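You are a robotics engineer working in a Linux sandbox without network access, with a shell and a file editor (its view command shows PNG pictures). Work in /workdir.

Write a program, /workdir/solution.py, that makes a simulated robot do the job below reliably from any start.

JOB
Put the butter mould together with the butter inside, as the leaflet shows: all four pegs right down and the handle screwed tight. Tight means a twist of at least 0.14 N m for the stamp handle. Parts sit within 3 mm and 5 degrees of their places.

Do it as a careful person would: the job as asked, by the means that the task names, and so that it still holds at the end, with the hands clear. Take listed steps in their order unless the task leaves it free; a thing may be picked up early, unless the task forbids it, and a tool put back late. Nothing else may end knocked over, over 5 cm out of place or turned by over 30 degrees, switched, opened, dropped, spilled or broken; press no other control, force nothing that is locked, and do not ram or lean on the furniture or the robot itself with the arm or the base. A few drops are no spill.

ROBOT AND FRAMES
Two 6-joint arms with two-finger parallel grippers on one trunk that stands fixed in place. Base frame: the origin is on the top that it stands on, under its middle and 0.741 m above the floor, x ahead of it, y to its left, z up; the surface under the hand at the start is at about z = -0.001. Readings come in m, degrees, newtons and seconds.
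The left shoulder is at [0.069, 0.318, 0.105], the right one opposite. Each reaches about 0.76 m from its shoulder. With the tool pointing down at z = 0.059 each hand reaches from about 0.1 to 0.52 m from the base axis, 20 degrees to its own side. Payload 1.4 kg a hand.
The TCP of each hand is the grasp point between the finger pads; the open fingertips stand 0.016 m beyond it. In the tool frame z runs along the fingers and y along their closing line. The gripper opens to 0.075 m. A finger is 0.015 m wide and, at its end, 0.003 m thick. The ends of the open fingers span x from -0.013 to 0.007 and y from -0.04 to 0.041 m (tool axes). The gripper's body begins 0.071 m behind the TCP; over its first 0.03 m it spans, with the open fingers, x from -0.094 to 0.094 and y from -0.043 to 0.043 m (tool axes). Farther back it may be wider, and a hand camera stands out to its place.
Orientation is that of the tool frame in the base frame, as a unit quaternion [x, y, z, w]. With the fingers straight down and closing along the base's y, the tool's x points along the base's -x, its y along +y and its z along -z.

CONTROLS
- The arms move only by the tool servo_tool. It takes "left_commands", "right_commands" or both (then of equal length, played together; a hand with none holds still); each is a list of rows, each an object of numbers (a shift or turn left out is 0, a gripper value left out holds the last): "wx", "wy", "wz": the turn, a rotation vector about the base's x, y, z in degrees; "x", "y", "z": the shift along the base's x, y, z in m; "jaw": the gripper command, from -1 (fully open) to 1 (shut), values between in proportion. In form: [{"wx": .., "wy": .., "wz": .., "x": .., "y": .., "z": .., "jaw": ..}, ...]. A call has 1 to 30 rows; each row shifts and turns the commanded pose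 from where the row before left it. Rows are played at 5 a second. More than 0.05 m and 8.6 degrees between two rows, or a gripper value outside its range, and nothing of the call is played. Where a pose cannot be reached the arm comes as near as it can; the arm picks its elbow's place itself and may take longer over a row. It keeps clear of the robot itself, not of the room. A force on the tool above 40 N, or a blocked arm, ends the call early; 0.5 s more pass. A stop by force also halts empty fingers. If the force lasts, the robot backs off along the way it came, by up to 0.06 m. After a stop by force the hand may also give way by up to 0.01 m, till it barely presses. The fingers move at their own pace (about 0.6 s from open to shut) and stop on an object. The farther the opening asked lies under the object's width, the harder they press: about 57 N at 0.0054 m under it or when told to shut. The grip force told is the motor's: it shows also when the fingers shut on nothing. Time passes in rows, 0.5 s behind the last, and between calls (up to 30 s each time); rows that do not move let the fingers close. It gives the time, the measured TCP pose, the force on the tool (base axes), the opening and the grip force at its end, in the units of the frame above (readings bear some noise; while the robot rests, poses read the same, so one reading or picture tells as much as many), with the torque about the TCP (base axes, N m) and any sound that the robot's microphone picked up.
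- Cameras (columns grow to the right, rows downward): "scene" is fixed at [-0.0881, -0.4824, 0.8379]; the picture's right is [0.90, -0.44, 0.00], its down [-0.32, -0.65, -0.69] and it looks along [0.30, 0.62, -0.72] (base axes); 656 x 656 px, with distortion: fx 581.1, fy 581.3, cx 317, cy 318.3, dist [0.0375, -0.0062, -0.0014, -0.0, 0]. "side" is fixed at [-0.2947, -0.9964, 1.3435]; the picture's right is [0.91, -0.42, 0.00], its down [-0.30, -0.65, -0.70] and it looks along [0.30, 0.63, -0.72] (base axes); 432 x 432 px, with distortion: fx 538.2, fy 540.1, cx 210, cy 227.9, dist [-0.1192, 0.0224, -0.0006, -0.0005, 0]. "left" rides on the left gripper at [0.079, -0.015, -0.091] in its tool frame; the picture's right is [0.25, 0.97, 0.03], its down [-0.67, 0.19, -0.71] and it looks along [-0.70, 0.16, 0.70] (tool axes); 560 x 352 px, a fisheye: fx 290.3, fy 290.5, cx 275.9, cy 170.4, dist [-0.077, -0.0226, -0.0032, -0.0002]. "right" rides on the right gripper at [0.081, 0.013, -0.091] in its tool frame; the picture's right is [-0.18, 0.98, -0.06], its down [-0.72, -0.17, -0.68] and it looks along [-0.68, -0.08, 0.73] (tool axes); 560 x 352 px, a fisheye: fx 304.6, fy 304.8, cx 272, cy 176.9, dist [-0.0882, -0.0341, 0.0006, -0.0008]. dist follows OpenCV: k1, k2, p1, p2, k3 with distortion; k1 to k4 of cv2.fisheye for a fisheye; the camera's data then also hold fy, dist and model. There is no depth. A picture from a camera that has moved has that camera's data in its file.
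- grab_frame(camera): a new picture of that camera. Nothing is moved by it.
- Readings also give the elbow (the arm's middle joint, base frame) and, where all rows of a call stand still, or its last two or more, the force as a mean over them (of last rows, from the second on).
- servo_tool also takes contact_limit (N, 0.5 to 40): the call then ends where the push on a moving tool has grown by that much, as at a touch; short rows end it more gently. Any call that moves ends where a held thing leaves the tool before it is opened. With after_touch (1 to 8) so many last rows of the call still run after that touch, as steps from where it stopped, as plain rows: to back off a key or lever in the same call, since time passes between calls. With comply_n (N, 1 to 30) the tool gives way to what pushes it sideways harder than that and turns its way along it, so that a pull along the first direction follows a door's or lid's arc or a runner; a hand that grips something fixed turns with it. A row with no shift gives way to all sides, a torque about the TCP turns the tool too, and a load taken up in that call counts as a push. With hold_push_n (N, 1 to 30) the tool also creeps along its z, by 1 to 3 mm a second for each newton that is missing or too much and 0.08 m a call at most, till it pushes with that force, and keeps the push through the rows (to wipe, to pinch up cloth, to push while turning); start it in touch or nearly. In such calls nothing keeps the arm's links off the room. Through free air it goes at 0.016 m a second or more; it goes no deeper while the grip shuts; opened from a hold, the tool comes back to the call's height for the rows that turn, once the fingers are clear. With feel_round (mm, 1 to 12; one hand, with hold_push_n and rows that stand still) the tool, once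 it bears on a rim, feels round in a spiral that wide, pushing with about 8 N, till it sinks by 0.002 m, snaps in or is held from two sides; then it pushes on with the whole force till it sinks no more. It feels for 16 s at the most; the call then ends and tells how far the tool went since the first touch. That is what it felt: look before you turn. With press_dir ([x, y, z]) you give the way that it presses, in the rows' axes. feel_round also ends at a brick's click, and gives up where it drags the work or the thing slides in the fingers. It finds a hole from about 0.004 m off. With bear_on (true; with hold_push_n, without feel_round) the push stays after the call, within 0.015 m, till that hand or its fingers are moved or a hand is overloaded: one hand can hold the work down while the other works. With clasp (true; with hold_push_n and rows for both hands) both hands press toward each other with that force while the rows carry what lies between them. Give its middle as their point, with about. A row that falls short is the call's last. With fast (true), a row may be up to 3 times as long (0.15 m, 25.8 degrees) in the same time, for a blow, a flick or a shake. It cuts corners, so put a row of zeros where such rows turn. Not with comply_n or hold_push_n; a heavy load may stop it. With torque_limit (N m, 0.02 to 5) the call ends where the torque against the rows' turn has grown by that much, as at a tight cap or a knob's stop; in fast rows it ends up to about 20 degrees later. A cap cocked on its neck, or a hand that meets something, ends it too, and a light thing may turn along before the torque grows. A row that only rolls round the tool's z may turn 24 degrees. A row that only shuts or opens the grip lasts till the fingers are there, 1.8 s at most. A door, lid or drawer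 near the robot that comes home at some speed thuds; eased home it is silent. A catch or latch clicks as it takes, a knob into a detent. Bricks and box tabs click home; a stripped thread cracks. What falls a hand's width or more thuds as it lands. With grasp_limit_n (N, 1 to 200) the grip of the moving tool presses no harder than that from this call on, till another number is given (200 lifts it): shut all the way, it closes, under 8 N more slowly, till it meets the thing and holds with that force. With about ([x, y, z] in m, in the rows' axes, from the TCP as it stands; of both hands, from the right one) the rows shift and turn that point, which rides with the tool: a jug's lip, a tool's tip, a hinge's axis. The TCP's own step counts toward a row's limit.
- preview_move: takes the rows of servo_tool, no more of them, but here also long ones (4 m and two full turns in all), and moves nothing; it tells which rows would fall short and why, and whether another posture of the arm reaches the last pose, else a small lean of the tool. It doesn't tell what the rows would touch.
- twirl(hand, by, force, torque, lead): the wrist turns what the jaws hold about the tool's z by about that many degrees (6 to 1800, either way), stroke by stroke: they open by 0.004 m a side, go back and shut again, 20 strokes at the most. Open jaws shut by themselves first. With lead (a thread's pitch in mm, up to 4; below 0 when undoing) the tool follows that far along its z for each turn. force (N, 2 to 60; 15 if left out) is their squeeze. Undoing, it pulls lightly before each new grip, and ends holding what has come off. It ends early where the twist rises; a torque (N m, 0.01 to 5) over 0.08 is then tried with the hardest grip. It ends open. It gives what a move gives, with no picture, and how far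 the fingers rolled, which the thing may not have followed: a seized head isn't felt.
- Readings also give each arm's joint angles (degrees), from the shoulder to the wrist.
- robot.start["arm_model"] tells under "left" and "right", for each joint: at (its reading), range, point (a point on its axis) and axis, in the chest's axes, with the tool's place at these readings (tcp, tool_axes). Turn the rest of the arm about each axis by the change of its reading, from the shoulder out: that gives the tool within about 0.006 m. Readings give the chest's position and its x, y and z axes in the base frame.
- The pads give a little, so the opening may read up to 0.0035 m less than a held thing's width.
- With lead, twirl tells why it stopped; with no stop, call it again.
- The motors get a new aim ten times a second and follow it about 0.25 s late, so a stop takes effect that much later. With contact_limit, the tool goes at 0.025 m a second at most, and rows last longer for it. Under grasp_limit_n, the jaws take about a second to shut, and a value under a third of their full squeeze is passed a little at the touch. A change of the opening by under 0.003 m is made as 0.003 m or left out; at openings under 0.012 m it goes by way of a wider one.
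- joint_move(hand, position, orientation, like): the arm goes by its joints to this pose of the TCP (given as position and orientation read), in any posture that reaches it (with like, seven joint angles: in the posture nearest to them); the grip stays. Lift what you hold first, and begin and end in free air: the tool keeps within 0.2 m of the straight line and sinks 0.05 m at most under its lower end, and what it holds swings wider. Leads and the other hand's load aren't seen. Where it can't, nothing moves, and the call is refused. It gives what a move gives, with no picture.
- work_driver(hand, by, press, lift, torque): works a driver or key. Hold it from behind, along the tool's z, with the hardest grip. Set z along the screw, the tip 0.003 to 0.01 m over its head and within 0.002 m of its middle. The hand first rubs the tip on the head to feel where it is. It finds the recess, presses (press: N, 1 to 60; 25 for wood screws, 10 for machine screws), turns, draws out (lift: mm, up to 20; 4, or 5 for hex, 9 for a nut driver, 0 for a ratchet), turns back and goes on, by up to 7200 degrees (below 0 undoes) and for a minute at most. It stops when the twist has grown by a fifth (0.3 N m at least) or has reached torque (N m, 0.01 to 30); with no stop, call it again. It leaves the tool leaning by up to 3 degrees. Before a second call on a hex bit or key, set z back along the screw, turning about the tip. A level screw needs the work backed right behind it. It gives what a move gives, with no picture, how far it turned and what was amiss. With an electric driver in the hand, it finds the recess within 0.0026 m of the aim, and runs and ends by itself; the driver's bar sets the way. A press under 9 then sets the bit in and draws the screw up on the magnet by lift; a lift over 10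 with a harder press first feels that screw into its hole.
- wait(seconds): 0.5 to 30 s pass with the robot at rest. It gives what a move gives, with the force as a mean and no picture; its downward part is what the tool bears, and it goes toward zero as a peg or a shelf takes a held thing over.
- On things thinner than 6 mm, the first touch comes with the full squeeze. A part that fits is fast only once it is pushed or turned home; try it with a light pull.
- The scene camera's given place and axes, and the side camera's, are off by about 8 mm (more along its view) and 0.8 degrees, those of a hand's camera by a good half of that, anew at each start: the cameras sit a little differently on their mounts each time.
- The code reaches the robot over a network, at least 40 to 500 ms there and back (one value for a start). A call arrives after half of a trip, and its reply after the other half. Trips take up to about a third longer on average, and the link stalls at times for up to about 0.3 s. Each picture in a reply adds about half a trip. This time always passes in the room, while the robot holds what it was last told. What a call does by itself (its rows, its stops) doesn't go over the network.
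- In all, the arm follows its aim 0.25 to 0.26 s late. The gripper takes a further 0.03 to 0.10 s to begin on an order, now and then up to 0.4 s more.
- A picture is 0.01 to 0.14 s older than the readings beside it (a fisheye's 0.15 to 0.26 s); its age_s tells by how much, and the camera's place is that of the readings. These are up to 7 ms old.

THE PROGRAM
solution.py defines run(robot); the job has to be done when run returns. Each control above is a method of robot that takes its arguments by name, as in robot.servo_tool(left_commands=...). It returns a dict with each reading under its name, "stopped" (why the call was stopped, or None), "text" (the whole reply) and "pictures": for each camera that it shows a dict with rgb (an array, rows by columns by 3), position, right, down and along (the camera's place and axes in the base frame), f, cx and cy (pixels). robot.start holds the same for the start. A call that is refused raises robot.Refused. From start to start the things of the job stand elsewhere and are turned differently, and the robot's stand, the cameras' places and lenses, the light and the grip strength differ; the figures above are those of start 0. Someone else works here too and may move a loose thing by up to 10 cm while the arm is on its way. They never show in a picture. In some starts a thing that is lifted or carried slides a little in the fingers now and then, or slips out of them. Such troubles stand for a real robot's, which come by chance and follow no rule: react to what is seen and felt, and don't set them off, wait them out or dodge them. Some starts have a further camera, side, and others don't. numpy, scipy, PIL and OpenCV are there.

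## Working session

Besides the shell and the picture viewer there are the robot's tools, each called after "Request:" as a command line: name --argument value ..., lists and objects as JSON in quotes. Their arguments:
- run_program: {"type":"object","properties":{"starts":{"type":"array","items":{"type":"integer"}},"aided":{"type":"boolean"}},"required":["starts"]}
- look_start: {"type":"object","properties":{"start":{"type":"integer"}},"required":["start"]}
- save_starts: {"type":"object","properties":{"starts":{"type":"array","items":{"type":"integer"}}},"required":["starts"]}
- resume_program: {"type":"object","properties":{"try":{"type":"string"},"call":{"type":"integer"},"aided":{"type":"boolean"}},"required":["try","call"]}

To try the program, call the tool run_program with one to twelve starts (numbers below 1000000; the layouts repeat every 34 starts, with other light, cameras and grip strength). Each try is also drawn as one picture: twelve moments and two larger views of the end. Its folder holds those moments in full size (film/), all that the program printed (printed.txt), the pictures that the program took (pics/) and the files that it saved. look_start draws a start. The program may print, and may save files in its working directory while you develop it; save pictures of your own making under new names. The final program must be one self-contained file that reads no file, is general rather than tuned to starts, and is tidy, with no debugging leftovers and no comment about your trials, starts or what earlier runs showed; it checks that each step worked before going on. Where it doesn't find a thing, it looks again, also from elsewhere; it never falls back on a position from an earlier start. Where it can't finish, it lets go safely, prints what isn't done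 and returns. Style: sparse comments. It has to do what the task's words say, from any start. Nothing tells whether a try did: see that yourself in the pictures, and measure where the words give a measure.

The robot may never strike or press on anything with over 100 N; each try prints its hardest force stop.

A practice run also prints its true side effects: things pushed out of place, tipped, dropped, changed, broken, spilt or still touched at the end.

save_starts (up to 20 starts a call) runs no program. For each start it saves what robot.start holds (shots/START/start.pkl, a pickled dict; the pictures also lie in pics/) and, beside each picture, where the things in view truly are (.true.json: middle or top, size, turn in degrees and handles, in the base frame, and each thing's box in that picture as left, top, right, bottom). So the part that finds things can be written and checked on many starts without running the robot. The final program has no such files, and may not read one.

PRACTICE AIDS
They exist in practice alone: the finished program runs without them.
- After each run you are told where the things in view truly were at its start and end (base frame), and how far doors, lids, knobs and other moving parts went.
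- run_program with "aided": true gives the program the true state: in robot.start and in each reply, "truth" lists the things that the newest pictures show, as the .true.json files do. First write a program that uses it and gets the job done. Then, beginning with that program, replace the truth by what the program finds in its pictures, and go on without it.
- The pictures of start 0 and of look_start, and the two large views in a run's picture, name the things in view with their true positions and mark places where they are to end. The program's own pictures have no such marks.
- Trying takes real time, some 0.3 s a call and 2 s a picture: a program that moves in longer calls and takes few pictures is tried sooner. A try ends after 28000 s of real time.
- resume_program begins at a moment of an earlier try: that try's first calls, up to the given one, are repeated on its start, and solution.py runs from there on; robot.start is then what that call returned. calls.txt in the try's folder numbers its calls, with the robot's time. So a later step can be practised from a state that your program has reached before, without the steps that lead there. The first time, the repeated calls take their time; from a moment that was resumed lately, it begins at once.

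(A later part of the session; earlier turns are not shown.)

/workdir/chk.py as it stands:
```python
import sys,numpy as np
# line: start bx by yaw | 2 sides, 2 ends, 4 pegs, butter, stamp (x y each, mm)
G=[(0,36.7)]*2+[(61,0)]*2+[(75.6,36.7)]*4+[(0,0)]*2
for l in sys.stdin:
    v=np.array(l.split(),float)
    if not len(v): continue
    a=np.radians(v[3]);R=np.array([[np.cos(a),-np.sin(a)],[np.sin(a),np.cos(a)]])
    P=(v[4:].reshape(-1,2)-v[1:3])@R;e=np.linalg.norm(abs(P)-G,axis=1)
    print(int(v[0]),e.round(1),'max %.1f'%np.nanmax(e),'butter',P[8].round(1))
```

Request:
run_program --starts '[1044,1045,1046,1047,1048,1049,1050,1051,1052,1053,1054,1055]'

```text
start 1044: the program ran to its end; ended at 1631 s after 728 calls; force stops 0; side effects: none; picture: runs/044_start1044/film.png
truly, at the start (base frame, m): mould board middle [0.243, 0.124, 0.013], turned -24.0 degrees; long side middle [0.467, 0.32, 0.04], turned 94.0 degrees; long side middle [0.519, 0.323, 0.04], turned 94.0 degrees; end piece middle [0.364, 0.313, 0.04], turned 94.0 degrees; end piece middle [0.416, 0.317, 0.04], turned 93.0 degrees; peg middle [0.291, -0.186, 0.038], turned -31.0 degrees; peg middle [0.292, -0.232, 0.038], turned 56.0 degrees; peg middle [0.293, -0.278, 0.038], turned -159.0 degrees; peg middle [0.294, -0.324, 0.038], turned -152.0 degrees; butter block middle [0.166, -0.116, 0.02], turned -111.0 degrees; butter stamp middle [0.47, 0.045, 0.014], turned 123.0 degrees; stamp handle middle [0.476, 0.173, 0.014], turned -15.0 degrees; slotted holder middle [0.441, 0.318, 0.009], turned -86.0 degrees; butter tile middle [0.437, -0.21, 0.002], turned -136.0 degrees; peg holder middle [0.293, -0.255, 0.016], turned -89.0 degrees; leaflet middle [0.69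, -0.017, 0.131], turned -96.0 degrees
truly, at the end (base frame, m): mould board middle [0.243, 0.124, 0.013], turned -24.0 degrees; long side middle [0.229, 0.091, 0.05], turned 156.0 degrees; long side middle [0.259, 0.157, 0.05], turned -24.0 degrees; end piece middle [0.3, 0.099, 0.05], turned -114.0 degrees; end piece middle [0.187, 0.15, 0.05], turned 66.0 degrees; peg middle [0.189, 0.188, 0.066], turned 30.0 degrees; peg middle [0.328, 0.126, 0.066], turned -99.0 degrees; peg middle [0.16, 0.122, 0.066], turned -159.0 degrees; peg middle [0.299, 0.059, 0.066], turned 138.0 degrees; butter block middle [0.245, 0.126, 0.05], turned -24.0 degrees; butter stamp middle [0.244, 0.124, 0.088], turned -24.0 degrees; stamp handle middle [0.244, 0.124, 0.114], turned 48.0 degrees; peg holder middle [0.293, -0.256, 0.016], turned -89.0 degrees
The mould is together and the handle is tight.

start 1045: the program ran to its end; ended at 1485 s after 681 calls; force stops 0; side effects: none; picture: runs/044_start1045/film.png
truly, at the start (base frame, m): mould board middle [0.364, 0.216, 0.012], turned -149.0 degrees; long side middle [0.531, 0.44, 0.039], turned 40.0 degrees; long side middle [0.564, 0.4, 0.039], turned 40.0 degrees; end piece middle [0.463, 0.519, 0.039], turned 40.0 degrees; end piece middle [0.497, 0.479, 0.039], turned 40.0 degrees; peg middle [0.198, 0.063, 0.037], turned 141.0 degrees; peg middle [0.164, 0.032, 0.037], turned -53.0 degrees; peg middle [0.13, 0.001, 0.037], turned -166.0 degrees; peg middle [0.096, -0.03, 0.037], turned 88.0 degrees; butter block middle [0.64, 0.211, 0.019], turned 153.0 degrees; butter stamp middle [0.385, -0.06, 0.021], turned 45.0 degrees; stamp handle middle [0.468, 0.056, 0.013], turned -114.0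 degrees; butter tile middle [0.379, -0.055, 0.001], turned -114.0 degrees; leaflet middle [0.68, -0.112, 0.13], turned -142.0 degrees; slotted holder middle [0.514, 0.46, 0.008], turned -140.0 degrees; peg holder middle [0.147, 0.017, 0.015], turned -138.0 degrees
truly, at the end (base frame, m): mould board middle [0.364, 0.216, 0.012], turned -149.0 degrees; long side middle [0.382, 0.184, 0.049], turned 31.0 degrees; long side middle [0.345, 0.247, 0.049], turned 31.0 degrees; end piece middle [0.417, 0.248, 0.049], turned -59.0 degrees; end piece middle [0.311, 0.184, 0.049], turned -59.0 degrees; peg middle [0.41, 0.286, 0.065], turned 45.0 degrees; peg middle [0.448, 0.224, 0.065], turned -69.0 degrees; peg middle [0.317, 0.146, 0.065], turned -92.0 degrees; peg middle [0.279, 0.207, 0.065], turned -134.0 degrees; butter block middle [0.364, 0.216, 0.049], turned -148.0 degrees; butter stamp middle [0.364, 0.216, 0.087], turned 32.0 degrees; stamp handle middle [0.364, 0.216, 0.113], turned -132.0 degrees
The mould is together and the handle is tight.

start 1046: the program ran to its end; ended at 1547 s after 640 calls; force stops 0; side effects: none; picture: runs/044_start1046/film.png
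truly, at the start (base frame, m): mould board middle [0.281, 0.042, 0.013], turned 99.0 degrees; long side middle [0.319, 0.354, 0.04], turned 129.0 degrees; long side middle [0.36, 0.386, 0.04], turned 129.0 degrees; end piece middle [0.238, 0.289, 0.04], turned 129.0 degrees; end piece middle [0.279, 0.321, 0.04], turned 129.0 degrees; peg middle [0.147, -0.143, 0.038], turned 159.0 degrees; peg middle [0.146, -0.189, 0.038], turned -164.0 degrees; peg middle [0.145, -0.235, 0.038], turned -57.0 degrees; peg middle [0.144, -0.281, 0.038], turned -42.0 degrees; butter block middle [0.396, -0.198, 0.028], turned 23.0 degrees; butter stamp middle [0.494, -0.045, 0.014], turned -47.0 degrees; stamp handle middle [0.432, 0.137, 0.014], turned -91.0 degrees; butter tile middle [0.364, -0.247, 0.002], turned -93.0 degrees; slotted holder middle [0.299, 0.337, 0.009], turned -51.0 degrees; peg holder middle [0.146, -0.212, 0.016], turned -91.0 degrees; leaflet middle [0.685, 0.111, 0.131], turned -87.0 degrees
truly, at the end (base frame, m): mould board middle [0.281, 0.042, 0.013], turned 99.0 degrees; long side middle [0.245, 0.036, 0.05], turned 98.0 degrees; long side middle [0.317, 0.047, 0.05], turned 98.0 degrees; end piece middle [0.29, -0.02, 0.05], turned -172.0 degrees; end piece middle [0.272, 0.103, 0.05], turned -172.0 degrees; peg middle [0.306, 0.123, 0.066], turned 80.0 degrees; peg middle [0.234, 0.111, 0.066], turned 83.0 degrees; peg middle [0.328, -0.028, 0.066], turned 43.0 degrees; peg middle [0.256, -0.039, 0.066], turned 87.0 degrees; butter block middle [0.281, 0.041, 0.05], turned 98.0 degrees; butter stamp middle [0.28, 0.042, 0.088], turned -81.0 degrees; stamp handle middle [0.28, 0.042, 0.114], turned 176.0 degrees; slotted holder middle [0.299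, 0.337, 0.009], turned -51.0 degrees; peg holder middle [0.176, -0.192, 0.016], turned -91.0 degrees
The mould is together and the handle is tight.

start 1047: the program ran to its end; ended at 1633 s after 683 calls; force stops 0; side effects: none; picture: runs/044_start1047/film.png
truly, at the start (base frame, m): mould board middle [0.283, -0.109, 0.006], turned -121.0 degrees; long side middle [0.353, 0.175, 0.033], turned 62.0 degrees; long side middle [0.399, 0.15, 0.033], turned 62.0 degrees; end piece middle [0.262, 0.225, 0.033], turned 62.0 degrees; end piece middle [0.308, 0.2, 0.033], turned -117.0 degrees; peg middle [0.171, -0.328, 0.031], turned 117.0 degrees; peg middle [0.189, -0.37, 0.031], turned 70.0 degrees; peg middle [0.207, -0.413, 0.031], turned -139.0 degrees; peg middle [0.224, -0.455, 0.031], turned 170.0 degrees; butter block middle [0.506, -0.437, 0.013], turned 100.0 degrees; butter stamp middle [0.466, -0.203, 0.007], turned 90.0 degrees; stamp handle middle [0.484, -0.042, 0.007], turned -2.0 degrees; slotted holder middle [0.331, 0.187, 0.002], turned -118.0 degrees; peg holder middle [0.198, -0.392, 0.009], turned -67.0 degrees; butter tile middle [0.394, -0.347, -0.005], turned -63.0 degrees; lid middle [0.731, 0.374, 0.117], turned -124.0 degrees
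truly, at the end (base frame, m): mould board middle [0.283, -0.109, 0.006], turned -121.0 degrees; long side middle [0.315, -0.128, 0.043], turned 59.0 degrees; long side middle [0.252, -0.091, 0.043], turned 59.0 degrees; end piece middle [0.316, -0.056, 0.043], turned 149.0 degrees; end piece middle [0.252, -0.162, 0.043], turned -31.0 degrees; peg middle [0.213, -0.156, 0.059], turned -116.0 degrees; peg middle [0.354, -0.063, 0.059], turned 105.0 degrees; peg middle [0.276, -0.193, 0.059], turned 43.0 degrees; peg middle [0.291, -0.025, 0.059], turned -94.0 degrees; butter block middle [0.282, -0.109, 0.043], turned -121.0 degrees; butter stamp middle [0.283, -0.108, 0.081], turned 59.0 degrees; stamp handle middle [0.283, -0.108, 0.107], turned 139.0 degrees; peg holder middle [0.198, -0.392, 0.009], turned -67.0 degrees; butter tile middle [0.394, -0.347, -0.005], turned -63.0 degrees; slotted holder middle [0.331, 0.188, 0.002], turned -118.0 degrees
The mould is together and the handle is tight.

start 1048: the program ran to its end; ended at 1451 s after 690 calls; force stops 0; side effects: none; picture: runs/044_start1048/film.png
truly, at the start (base frame, m): mould board middle [0.292, 0.214, 0.006], turned -96.0 degrees; long side middle [0.298, 0.459, 0.033], turned 106.0 degrees; long side middle [0.348, 0.473, 0.033], turned 106.0 degrees; end piece middle [0.198, 0.43, 0.033], turned 106.0 degrees; end piece middle [0.248, 0.445, 0.033], turned 106.0 degrees; peg middle [0.189, 0.009, 0.031], turned -15.0 degrees; peg middle [0.2, -0.036, 0.031], turned -83.0 degrees; peg middle [0.211, -0.08, 0.031], turned -99.0 degrees; peg middle [0.222, -0.125, 0.031], turned 126.0 degrees; butter block middle [0.426, -0.109, 0.013], turned 67.0 degrees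; butter stamp middle [0.447, 0.12, 0.007], turned 86.0 degrees; stamp handle middle [0.427, 0.393, 0.007], turned -20.0 degrees; slotted holder middle [0.273, 0.452, 0.002], turned -74.0 degrees; butter tile middle [0.331, -0.073, -0.005], turned -96.0 degrees; peg holder middle [0.206, -0.058, 0.009], turned -76.0 degrees
truly, at the end (base frame, m): mould board middle [0.292, 0.214, 0.006], turned -96.0 degrees; long side middle [0.256, 0.218, 0.043], turned 84.0 degrees; long side middle [0.328, 0.208, 0.043], turned 84.0 degrees; end piece middle [0.298, 0.275, 0.043], turned -6.0 degrees; end piece middle [0.285, 0.152, 0.043], turned 173.0 degrees; peg middle [0.337, 0.284, 0.059], turned 53.0 degrees; peg middle [0.264, 0.293, 0.059], turned -19.0 degrees; peg middle [0.319, 0.133, 0.059], turned 128.0 degrees; peg middle [0.248, 0.142, 0.059], turned -142.0 degrees; butter block middle [0.292, 0.214, 0.043], turned 85.0 degrees; butter stamp middle [0.291, 0.214, 0.081], turned -95.0 degrees; stamp handle middle [0.291, 0.214, 0.107], turned 66.0 degrees; slotted holder middle [0.274, 0.452, 0.002], turned -74.0 degrees; butter tile middle [0.331, -0.073, -0.005], turned -96.0 degrees; peg holder middle [0.206, -0.06, 0.009], turned -76.0 degrees
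The long side has slipped from the fingers.
The mould is together and the handle is tight.

start 1049: the program ran to its end; ended at 1515 s after 654 calls; force stops 0; side effects: none; picture: runs/044_start1049/film.png
truly, at the start (base frame, m): mould board middle [0.283, 0.444, 0.009], turned 113.0 degrees; long side middle [0.605, 0.341, 0.036], turned -129.0 degrees; long side middle [0.646, 0.309, 0.036], turned 52.0 degrees; end piece middle [0.522, 0.404, 0.036], turned 52.0 degrees; end piece middle [0.564, 0.372, 0.036], turned 52.0 degrees; peg middle [0.193, 0.187, 0.034], turned 131.0 degrees; peg middle [0.157, 0.157, 0.034], turned -148.0 degrees; peg middle [0.122, 0.127, 0.034], turned 104.0 degrees; peg middle [0.087, 0.098, 0.034], turned -178.0 degrees; butter block middle [0.357, -0.009, 0.016], turned -76.0 degrees; butter stamp middle [0.371, 0.137, 0.01], turned 143.0 degrees; stamp handle middle [0.475, 0.177, 0.009], turned -23.0 degrees; leaflet middle [0.64, -0.015, 0.126], turned -138.0 degrees; butter tile middle [0.234, 0.081, -0.002], turned -136.0 degrees
truly, at the end (base frame, m): mould board middle [0.283, 0.444, 0.009], turned 113.0 degrees; long side middle [0.25, 0.429, 0.046], turned -68.0 degrees; long side middle [0.317, 0.457, 0.046], turned 112.0 degrees; end piece middle [0.261, 0.501, 0.046], turned 22.0 degrees; end piece middle [0.308, 0.387, 0.046], turned 22.0 degrees; peg middle [0.221, 0.5, 0.062], turned 112.0 degrees; peg middle [0.279, 0.359, 0.062], turned -50.0 degrees; peg middle [0.288, 0.527, 0.062], turned 56.0 degrees; peg middle [0.347, 0.387, 0.062], turned -52.0 degrees; butter block middle [0.284, 0.443, 0.046], turned -67.0 degrees; butter stamp middle [0.283, 0.444, 0.084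], turned -67.0 degrees; stamp handle middle [0.283, 0.444, 0.109], turned -80.0 degrees
The mould is together and the handle is tight.

start 1050: the program ran to its end; ended at 1531 s after 728 calls; force stops 0; side effects: none; picture: runs/044_start1050/film.png
truly, at the start (base frame, m): mould board middle [0.365, -0.2, 0.005], turned -45.0 degrees; long side middle [0.251, 0.061, 0.032], turned 89.0 degrees; long side middle [0.303, 0.061, 0.032], turned 89.0 degrees; end piece middle [0.147, 0.062, 0.032], turned 89.0 degrees; end piece middle [0.199, 0.062, 0.032], turned 89.0 degrees; peg middle [0.43, -0.401, 0.03], turned 94.0 degrees; peg middle [0.473, -0.419, 0.03], turned -160.0 degrees; peg middle [0.515, -0.437, 0.03], turned 123.0 degrees; peg middle [0.557, -0.454, 0.03], turned -76.0 degrees; butter block middle [0.536, -0.62, 0.012], turned -118.0 degrees; butter stamp middle [0.536, -0.136, 0.006], turned -68.0 degrees; stamp handle middle [0.476, -0.004, 0.006], turned 83.0 degrees; lid middle [0.317, 0.394, 0.116], turned -7.0 degrees; stoneware jar middle [0.317, 0.394, 0.051], turned -7.0 degrees; peg holder middle [0.494, -0.428, 0.008], turned -23.0 degrees; slotted holder middle [0.225, 0.062, 0.001], turned -91.0 degrees
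truly, at the end (base frame, m): mould board middle [0.366, -0.2, 0.005], turned -45.0 degrees; long side middle [0.391, -0.174, 0.042], turned -45.0 degrees; long side middle [0.34, -0.225, 0.042], turned -45.0 degrees; end piece middle [0.322, -0.155, 0.042], turned 45.0 degrees; end piece middle [0.41, -0.244, 0.042], turned 45.0 degrees; peg middle [0.394, -0.279, 0.058], turned -44.0 degrees; peg middle [0.337, -0.12, 0.058], turned -92.0 degrees; peg middle [0.286, -0.171, 0.058], turned -96.0 degrees; butter block middle [0.366, -0.2, 0.042], turned -46.0 degrees; butter stamp middle [0.366, -0.201, 0.08], turned -44.0 degrees; stamp handle middle [0.366, -0.201, 0.106], turned 122.0 degrees; lid middle [0.317, 0.394, 0.116], turned -7.0 degrees; stoneware jar middle [0.317, 0.394, 0.051], turned -7.0 degrees; peg holder middle [0.496, -0.429, 0.008], turned -23.0 degrees
The mould is together and the handle is tight.

start 1051: the program ran to its end; ended at 1335 s after 636 calls; force stops 0; side effects: none; picture: runs/044_start1051/film.png
truly, at the start (base frame, m): mould board middle [0.226, -0.17, 0.006], turned -69.0 degrees; long side middle [0.343, 0.157, 0.033], turned 116.0 degrees; long side middle [0.39, 0.18, 0.033], turned 116.0 degrees; end piece middle [0.25, 0.111, 0.033], turned 116.0 degrees; end piece middle [0.297, 0.134, 0.033], turned 116.0 degrees; peg middle [0.215, -0.373, 0.031], turned -45.0 degrees; peg middle [0.201, -0.417, 0.031], turned -23.0 degrees; peg middle [0.187, -0.46, 0.031], turned -164.0 degrees; peg middle [0.172, -0.504, 0.031], turned 0.0 degrees; butter block middle [0.465, -0.267, 0.013], turned -59.0 degrees; butter stamp middle [0.479, -0.448, 0.015], turned -133.0 degrees; stamp handle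 middle [0.455, -0.098, 0.007], turned 52.0 degrees; butter tile middle [0.452, -0.434, -0.005], turned -11.0 degrees; slotted holder middle [0.32, 0.145, 0.002], turned -64.0 degrees; peg holder middle [0.194, -0.439, 0.009], turned -108.0 degrees; lid middle [0.695, 0.279, 0.117], turned -87.0 degrees
truly, at the end (base frame, m): mould board middle [0.227, -0.17, 0.006], turned -69.0 degrees; long side middle [0.193, -0.183, 0.043], turned 110.0 degrees; long side middle [0.261, -0.158, 0.043], turned 110.0 degrees; end piece middle [0.249, -0.229, 0.043], turned 20.0 degrees; end piece middle [0.206, -0.112, 0.043], turned 20.0 degrees; peg middle [0.166, -0.112, 0.059], turned 31.0 degrees; peg middle [0.234, -0.087, 0.059], turned 13.0 degrees; peg middle [0.219, -0.255, 0.059], turned 24.0 degrees; peg middle [0.287, -0.229, 0.059], turned -113.0 degrees; butter block middle [0.227, -0.17, 0.043], turned 110.0 degrees; butter stamp middle [0.226, -0.17, 0.081], turned -69.0 degrees; stamp handle middle [0.226, -0.17, 0.107], turned 122.0 degrees; peg holder middle [0.196, -0.439, 0.009], turned -108.0 degrees; butter tile middle [0.452, -0.434, -0.005], turned -11.0 degrees
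The mould is together and the handle is tight.

start 1052: the program ran to its end; ended at 1440 s after 699 calls; force stops 0; side effects: none; picture: runs/044_start1052/film.png
truly, at the start (base frame, m): mould board middle [0.229, 0.196, 0.007], turned -98.0 degrees; long side middle [0.28, 0.51, 0.034], turned 79.0 degrees; long side middle [0.331, 0.5, 0.034], turned 79.0 degrees; end piece middle [0.178, 0.529, 0.034], turned 79.0 degrees; end piece middle [0.229, 0.519, 0.034], turned 79.0 degrees; peg middle [0.21, 0.001, 0.032], turned -155.0 degrees; peg middle [0.219, -0.044, 0.032], turned -28.0 degrees; peg middle [0.229, -0.089, 0.032], turned -174.0 degrees; peg middle [0.238, -0.134, 0.032], turned 74.0 degrees; butter block middle [0.342, -0.109, 0.022], turned -147.0 degrees; butter stamp middle [0.509, -0.021, 0.008], turned -176.0 degrees; stamp handle middle [0.419, 0.246, 0.008], turned 161.0 degrees; butter tile middle [0.357, -0.053, -0.004], turned -102.0 degrees; slotted holder middle [0.254, 0.514, 0.003], turned -101.0 degrees; peg holder middle [0.224, -0.067, 0.01], turned -78.0 degrees; leaflet middle [0.713, 0.072, 0.124], turned -102.0 degrees
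truly, at the end (base frame, m): mould board middle [0.229, 0.195, 0.007], turned -98.0 degrees; long side middle [0.193, 0.203, 0.044], turned -99.0 degrees; long side middle [0.265, 0.19, 0.044], turned -99.0 degrees; end piece middle [0.238, 0.258, 0.044], turned -9.0 degrees; end piece middle [0.219, 0.134, 0.044], turned -10.0 degrees; peg middle [0.253, 0.115, 0.06], turned 35.0 degrees; peg middle [0.182, 0.128, 0.06], turned 34.0 degrees; peg middle [0.205, 0.277, 0.06], turned 75.0 degrees; peg middle [0.276, 0.265, 0.06], turned -67.0 degrees; butter block middle [0.229, 0.197, 0.044], turned -99.0 degrees; butter stamp middle [0.228, 0.196, 0.082], turned -98.0 degrees; stamp handle middle [0.228, 0.196, 0.107], turned 156.0 degrees; slotted holder middle [0.254, 0.514, 0.003], turned -101.0 degrees; peg holder middle [0.224, -0.067, 0.01], turned -78.0 degrees; butter tile middle [0.357, -0.053, -0.004], turned -102.0 degrees
The mould is together and the handle is tight.

start 1053: the program ran to its end; ended at 66 s after 30 calls; force stops 2, the hardest at 64 N; side effects: none; picture: runs/044_start1053/film.png
truly, at the start (base frame, m): mould board middle [0.44, 0.291, 0.006], turned -71.0 degrees; long side middle [0.732, 0.252, 0.033], turned 22.0 degrees; long side middle [0.752, 0.204, 0.033], turned -159.0 degrees; end piece middle [0.692, 0.348, 0.033], turned 22.0 degrees; end piece middle [0.712, 0.3, 0.033], turned 22.0 degrees; peg middle [0.295, 0.232, 0.031], turned -39.0 degrees; peg middle [0.249, 0.227, 0.031], turned -173.0 degrees; peg middle [0.204, 0.223, 0.031], turned 38.0 degrees; peg middle [0.158, 0.219, 0.031], turned -80.0 degrees; butter block middle [0.213, 0.333, 0.013], turned 88.0 degrees; butter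 stamp middle [0.454, 0.078, 0.007], turned 145.0 degrees; stamp handle middle [0.609, 0.04, 0.006], turned 19.0 degrees; leaflet middle [0.5, -0.167, 0.123], turned 173.0 degrees; peg holder middle [0.226, 0.225, 0.009], turned -175.0 degrees; butter tile middle [0.223, 0.11, -0.005], turned -176.0 degrees; slotted holder middle [0.722, 0.276, 0.002], turned -158.0 degrees
truly, at the end (base frame, m): mould board middle [0.44, 0.291, 0.006], turned -71.0 degrees; long side middle [0.732, 0.252, 0.033], turned 22.0 degrees; long side middle [0.752, 0.204, 0.033], turned -159.0 degrees; end piece middle [0.692, 0.348, 0.033], turned 22.0 degrees; end piece middle [0.712, 0.3, 0.033], turned 22.0 degrees; peg middle [0.295, 0.232, 0.031], turned -39.0 degrees; peg middle [0.249, 0.227, 0.031], turned -173.0 degrees; peg middle [0.204, 0.223, 0.031], turned 38.0 degrees; peg middle [0.158, 0.219, 0.031], turned -80.0 degrees; butter block middle [0.213, 0.333, 0.013], turned 88.0 degrees; butter stamp middle [0.454, 0.078, 0.007], turned 145.0 degrees; stamp handle middle [0.609, 0.04, 0.006], turned 19.0 degrees; leaflet middle [0.5, -0.167, 0.123], turned 173.0 degrees; peg holder middle [0.226, 0.225, 0.009], turned -175.0 degrees
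Giving up: the arm is stopped on its way.
Not done: long side not in its place, end piece not in its place, long side not in its place, end piece not in its place, peg not in its place, peg not in its place, peg not in its place, peg not in its place, butter not in its place, stamp not in its place, handle not in its place, handle not tight.

start 1054: the program ran to its end; ended at 1420 s after 631 calls; force stops 0; side effects: none; picture: runs/044_start1054/film.png
truly, at the start (base frame, m): mould board middle [0.268, 0.194, 0.014], turned -89.0 degrees; long side middle [0.319, 0.52, 0.041], turned 111.0 degrees; long side middle [0.367, 0.538, 0.041], turned 111.0 degrees; end piece middle [0.221, 0.483, 0.041], turned 111.0 degrees; end piece middle [0.27, 0.501, 0.041], turned 111.0 degrees; peg middle [0.206, 0.018, 0.039], turned -68.0 degrees; peg middle [0.205, -0.028, 0.039], turned 38.0 degrees; peg middle [0.204, -0.074, 0.039], turned -95.0 degrees; peg middle [0.203, -0.12, 0.039], turned 65.0 degrees; butter block middle [0.036, -0.106, 0.021], turned -159.0 degrees; butter stamp middle [0.42, 0.095, 0.015], turned -37.0 degrees; stamp handle middle [0.417, 0.309, 0.015], turned -112.0 degrees; slotted holder middle [0.294, 0.511, 0.01], turned -69.0 degrees; butter tile middle [0.363, -0.056, 0.003], turned -106.0 degrees; peg holder middle [0.205, -0.051, 0.017], turned -91.0 degrees; leaflet middle [0.652, 0.075, 0.132], turned -93.0 degrees
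truly, at the end (base frame, m): mould board middle [0.268, 0.194, 0.014], turned -89.0 degrees; long side middle [0.305, 0.196, 0.051], turned -89.0 degrees; long side middle [0.232, 0.194, 0.051], turned -89.0 degrees; end piece middle [0.27, 0.133, 0.051], turned 1.0 degrees; end piece middle [0.268, 0.256, 0.051], turned 2.0 degrees; peg middle [0.233, 0.118, 0.067], turned 83.0 degrees; peg middle [0.306, 0.12, 0.067], turned -110.0 degrees; peg middle [0.303, 0.272, 0.067], turned 146.0 degrees; peg middle [0.231, 0.27, 0.067], turned 71.0 degrees; butter block middle [0.268, 0.196, 0.051], turned -89.0 degrees; butter stamp middle [0.268, 0.195, 0.089], turned -88.0 degrees; stamp handle middle [0.268, 0.195, 0.115], turned -163.0 degrees; slotted holder middle [0.294, 0.511, 0.01], turned -69.0 degrees; apple cider bottle middle [0.262, -0.81, 0.074], turned -93.0 degrees
The mould is together and the handle is tight.

start 1055: the program ran to its end; ended at 1534 s after 697 calls; force stops 0; side effects: none; picture: runs/044_start1055/film.png
truly, at the start (base frame, m): mould board middle [0.43, 0.249, 0.007], turned -120.0 degrees; long side middle [0.7, 0.329, 0.034], turned 24.0 degrees; long side middle [0.721, 0.281, 0.034], turned 24.0 degrees; end piece middle [0.658, 0.424, 0.034], turned 24.0 degrees; end piece middle [0.679, 0.376, 0.034], turned 24.0 degrees; peg middle [0.163, 0.163, 0.032], turned 30.0 degrees; peg middle [0.121, 0.144, 0.032], turned 13.0 degrees; peg middle [0.078, 0.126, 0.032], turned 4.0 degrees; peg middle [0.036, 0.107, 0.032], turned 163.0 degrees; butter block middle [0.207, -0.069, 0.02], turned -35.0 degrees; butter stamp middle [0.412, -0.064, 0.008], turned 174.0 degrees; stamp handle middle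 [0.561, 0.132, 0.008], turned -132.0 degrees; slotted holder middle [0.689, 0.352, 0.003], turned -156.0 degrees; butter tile middle [0.277, -0.017, -0.004], turned 47.0 degrees; leaflet middle [0.67, -0.093, 0.125], turned -140.0 degrees; peg holder middle [0.099, 0.135, 0.01], turned -156.0 degrees
truly, at the end (base frame, m): mould board middle [0.43, 0.249, 0.007], turned -120.0 degrees; long side middle [0.462, 0.23, 0.044], turned 60.0 degrees; long side middle [0.399, 0.266, 0.044], turned 60.0 degrees; end piece middle [0.462, 0.302, 0.044], turned -30.0 degrees; end piece middle [0.4, 0.195, 0.044], turned -30.0 degrees; peg middle [0.436, 0.332, 0.06], turned -74.0 degrees; peg middle [0.361, 0.201, 0.06], turned -131.0 degrees; peg middle [0.499, 0.296, 0.06], turned -44.0 degrees; peg middle [0.424, 0.164, 0.06], turned -168.0 degrees; butter block middle [0.429, 0.25, 0.044], turned 61.0 degrees; butter stamp middle [0.431, 0.25, 0.082], turned 60.0 degrees; stamp handle middle [0.431, 0.25, 0.108], turned -135.0 degrees
The mould is together and the handle is tight.
```

```bash
cd /workdir && python3 chk.py <<E
1044 243 124 -24 229 91 259 157 300 99 187 150 189 188 328 126 160 122 299 59 245 126 244 124
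1045 364 216 -149 382 184 345 247 417 248 311 184 410 286 448 224 317 146 279 207 364 216 364 216
1046 281 42 99 245 36 317 47 290 -20 272 103 306 123 234 111 328 -28 256 -39 281 41 280 42
1047 283 -109 -121 315 -128 252 -91 316 -56 252 -162 213 -156 354 -63 276 -193 291 -25 282 -109 283 -108
1048 292 214 -96 256 218 328 208 298 275 285 152 337 284 264 293 319 133 248 142 292 214 291 214
1049 283 444 113 250 429 317 457 261 501 308 387 221 500 279 359 288 527 347 387 284 443 283 444
1050 366 -200 -45 391 -174 340 -225 322 -155 410 -244 394 -279 337 -120 286 -171 nan nan 366 -200 366 -201
1051 227 -170 -69 193 -183 261 -158 249 -229 206 -112 166 -112 234 -87 219 -255 287 -229 227 -170 226 -170
1052 229 195 -98 193 203 265 190 238 258 219 134 253 115 182 128 205 277 276 265 229 197 228 196
1054 268 194 -89 305 196 232 194 270 133 268 256 233 118 306 120 303 272 231 270 268 196 268 195
1055 430 249 -120 462 230 399 266 462 302 400 195 436 332 361 201 499 296 424 164 429 250 431 250
E
cut -c1-420 runs/044_start1053/calls.txt | tail -32; ls runs/044_start1053 runs/044_start1053/pics
```

```text
1044 [1.1 1.2 1.3 1.2 0.3 1.3 1.3 2.  2.8 1. ] max 2.8 butter [1.  2.6]
1045 [1.1 0.5 0.9 0.9 0.4 0.6 1.2 2.  0.  0. ] max 2.0 butter [0. 0.]
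1046 [0.4 0.8 1.8 0.9 0.8 1.1 1.5 0.8 1.  1. ] max 1.8 butter [-1.   0.2]
1047 [0.6 1.  1.7 0.8 1.2 0.6 0.6 0.6 1.  1. ] max 1.7 butter [ 0.5 -0.9]
1048 [0.5 2.2 0.5 1.5 1.5 0.6 2.5 0.8 0.  1. ] max 2.5 butter [0. 0.]
1049 [1.  1.4 2.  1.4 1.5 1.1 1.2 1.9 1.4 0. ] max 2.0 butter [-1.3 -0.5]
1050 [1.  1.  2.1 1.2 0.6 1.6 1.6 nan 0.  1. ] max 2.1 butter [0. 0.]
1051 [0.3 1.2 2.1 1.4 0.7 0.8 1.5 2.1 0.  1. ] max 2.1 butter [0. 0.]
1052 [2.9 0.4 2.6 1.6 1.8 2.8 2.7 0.3 2.  1.4] max 2.9 butter [-2.  -0.3]
1054 [1.4 0.9 0.9 1.5 0.4 0.9 1.8 1.5 2.  1. ] max 2.0 butter [-2.  0.]
1055 [0.7 1.6 1.5 1.3 0.8 1.1 0.6 1.2 1.4 1.4] max 1.6 butter [-0.4 -1.4]
1 3.2 s servo_tool
2 3.7 s grab_frame
3 6.7 s servo_tool
4 7.2 s grab_frame
5 8.8 s servo_tool
6 14.5 s servo_tool
7 14.9 s grab_frame
8 16.9 s servo_tool
9 20.1 s servo_tool
10 20.5 s grab_frame
11 22.5 s servo_tool
12 25.7 s servo_tool
13 26.2 s grab_frame
14 28.1 s servo_tool
15 31.3 s servo_tool
16 31.8 s grab_frame
17 33.7 s servo_tool
18 38.2 s servo_tool
19 39.9 s servo_tool
20 41.3 s servo_tool
21 47.1 s servo_tool
22 47.5 s grab_frame
23 49.4 s servo_tool
24 52.6 s servo_tool
25 53.0 s grab_frame
26 55.1 s servo_tool
27 57.5 s servo_tool
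28 59.4 s servo_tool
29 64.2 s servo_tool
30 65.9 s servo_tool
runs/044_start1053:
calls.txt
film
film.png
pics
printed.txt
solution.py

runs/044_start1053/pics:
000_left.json
000_left.png
000_right.json
000_right.png
000_scene.json
000_scene.png
000_side.json
000_side.png
002_left.json
002_left.png
005_right.json
005_right.png
009_left.json
009_left.png
013_left.json
013_left.png
017_left.json
017_left.png
021_left.json
021_left.png
029_right.json
029_right.png
033_right.json
033_right.png
```

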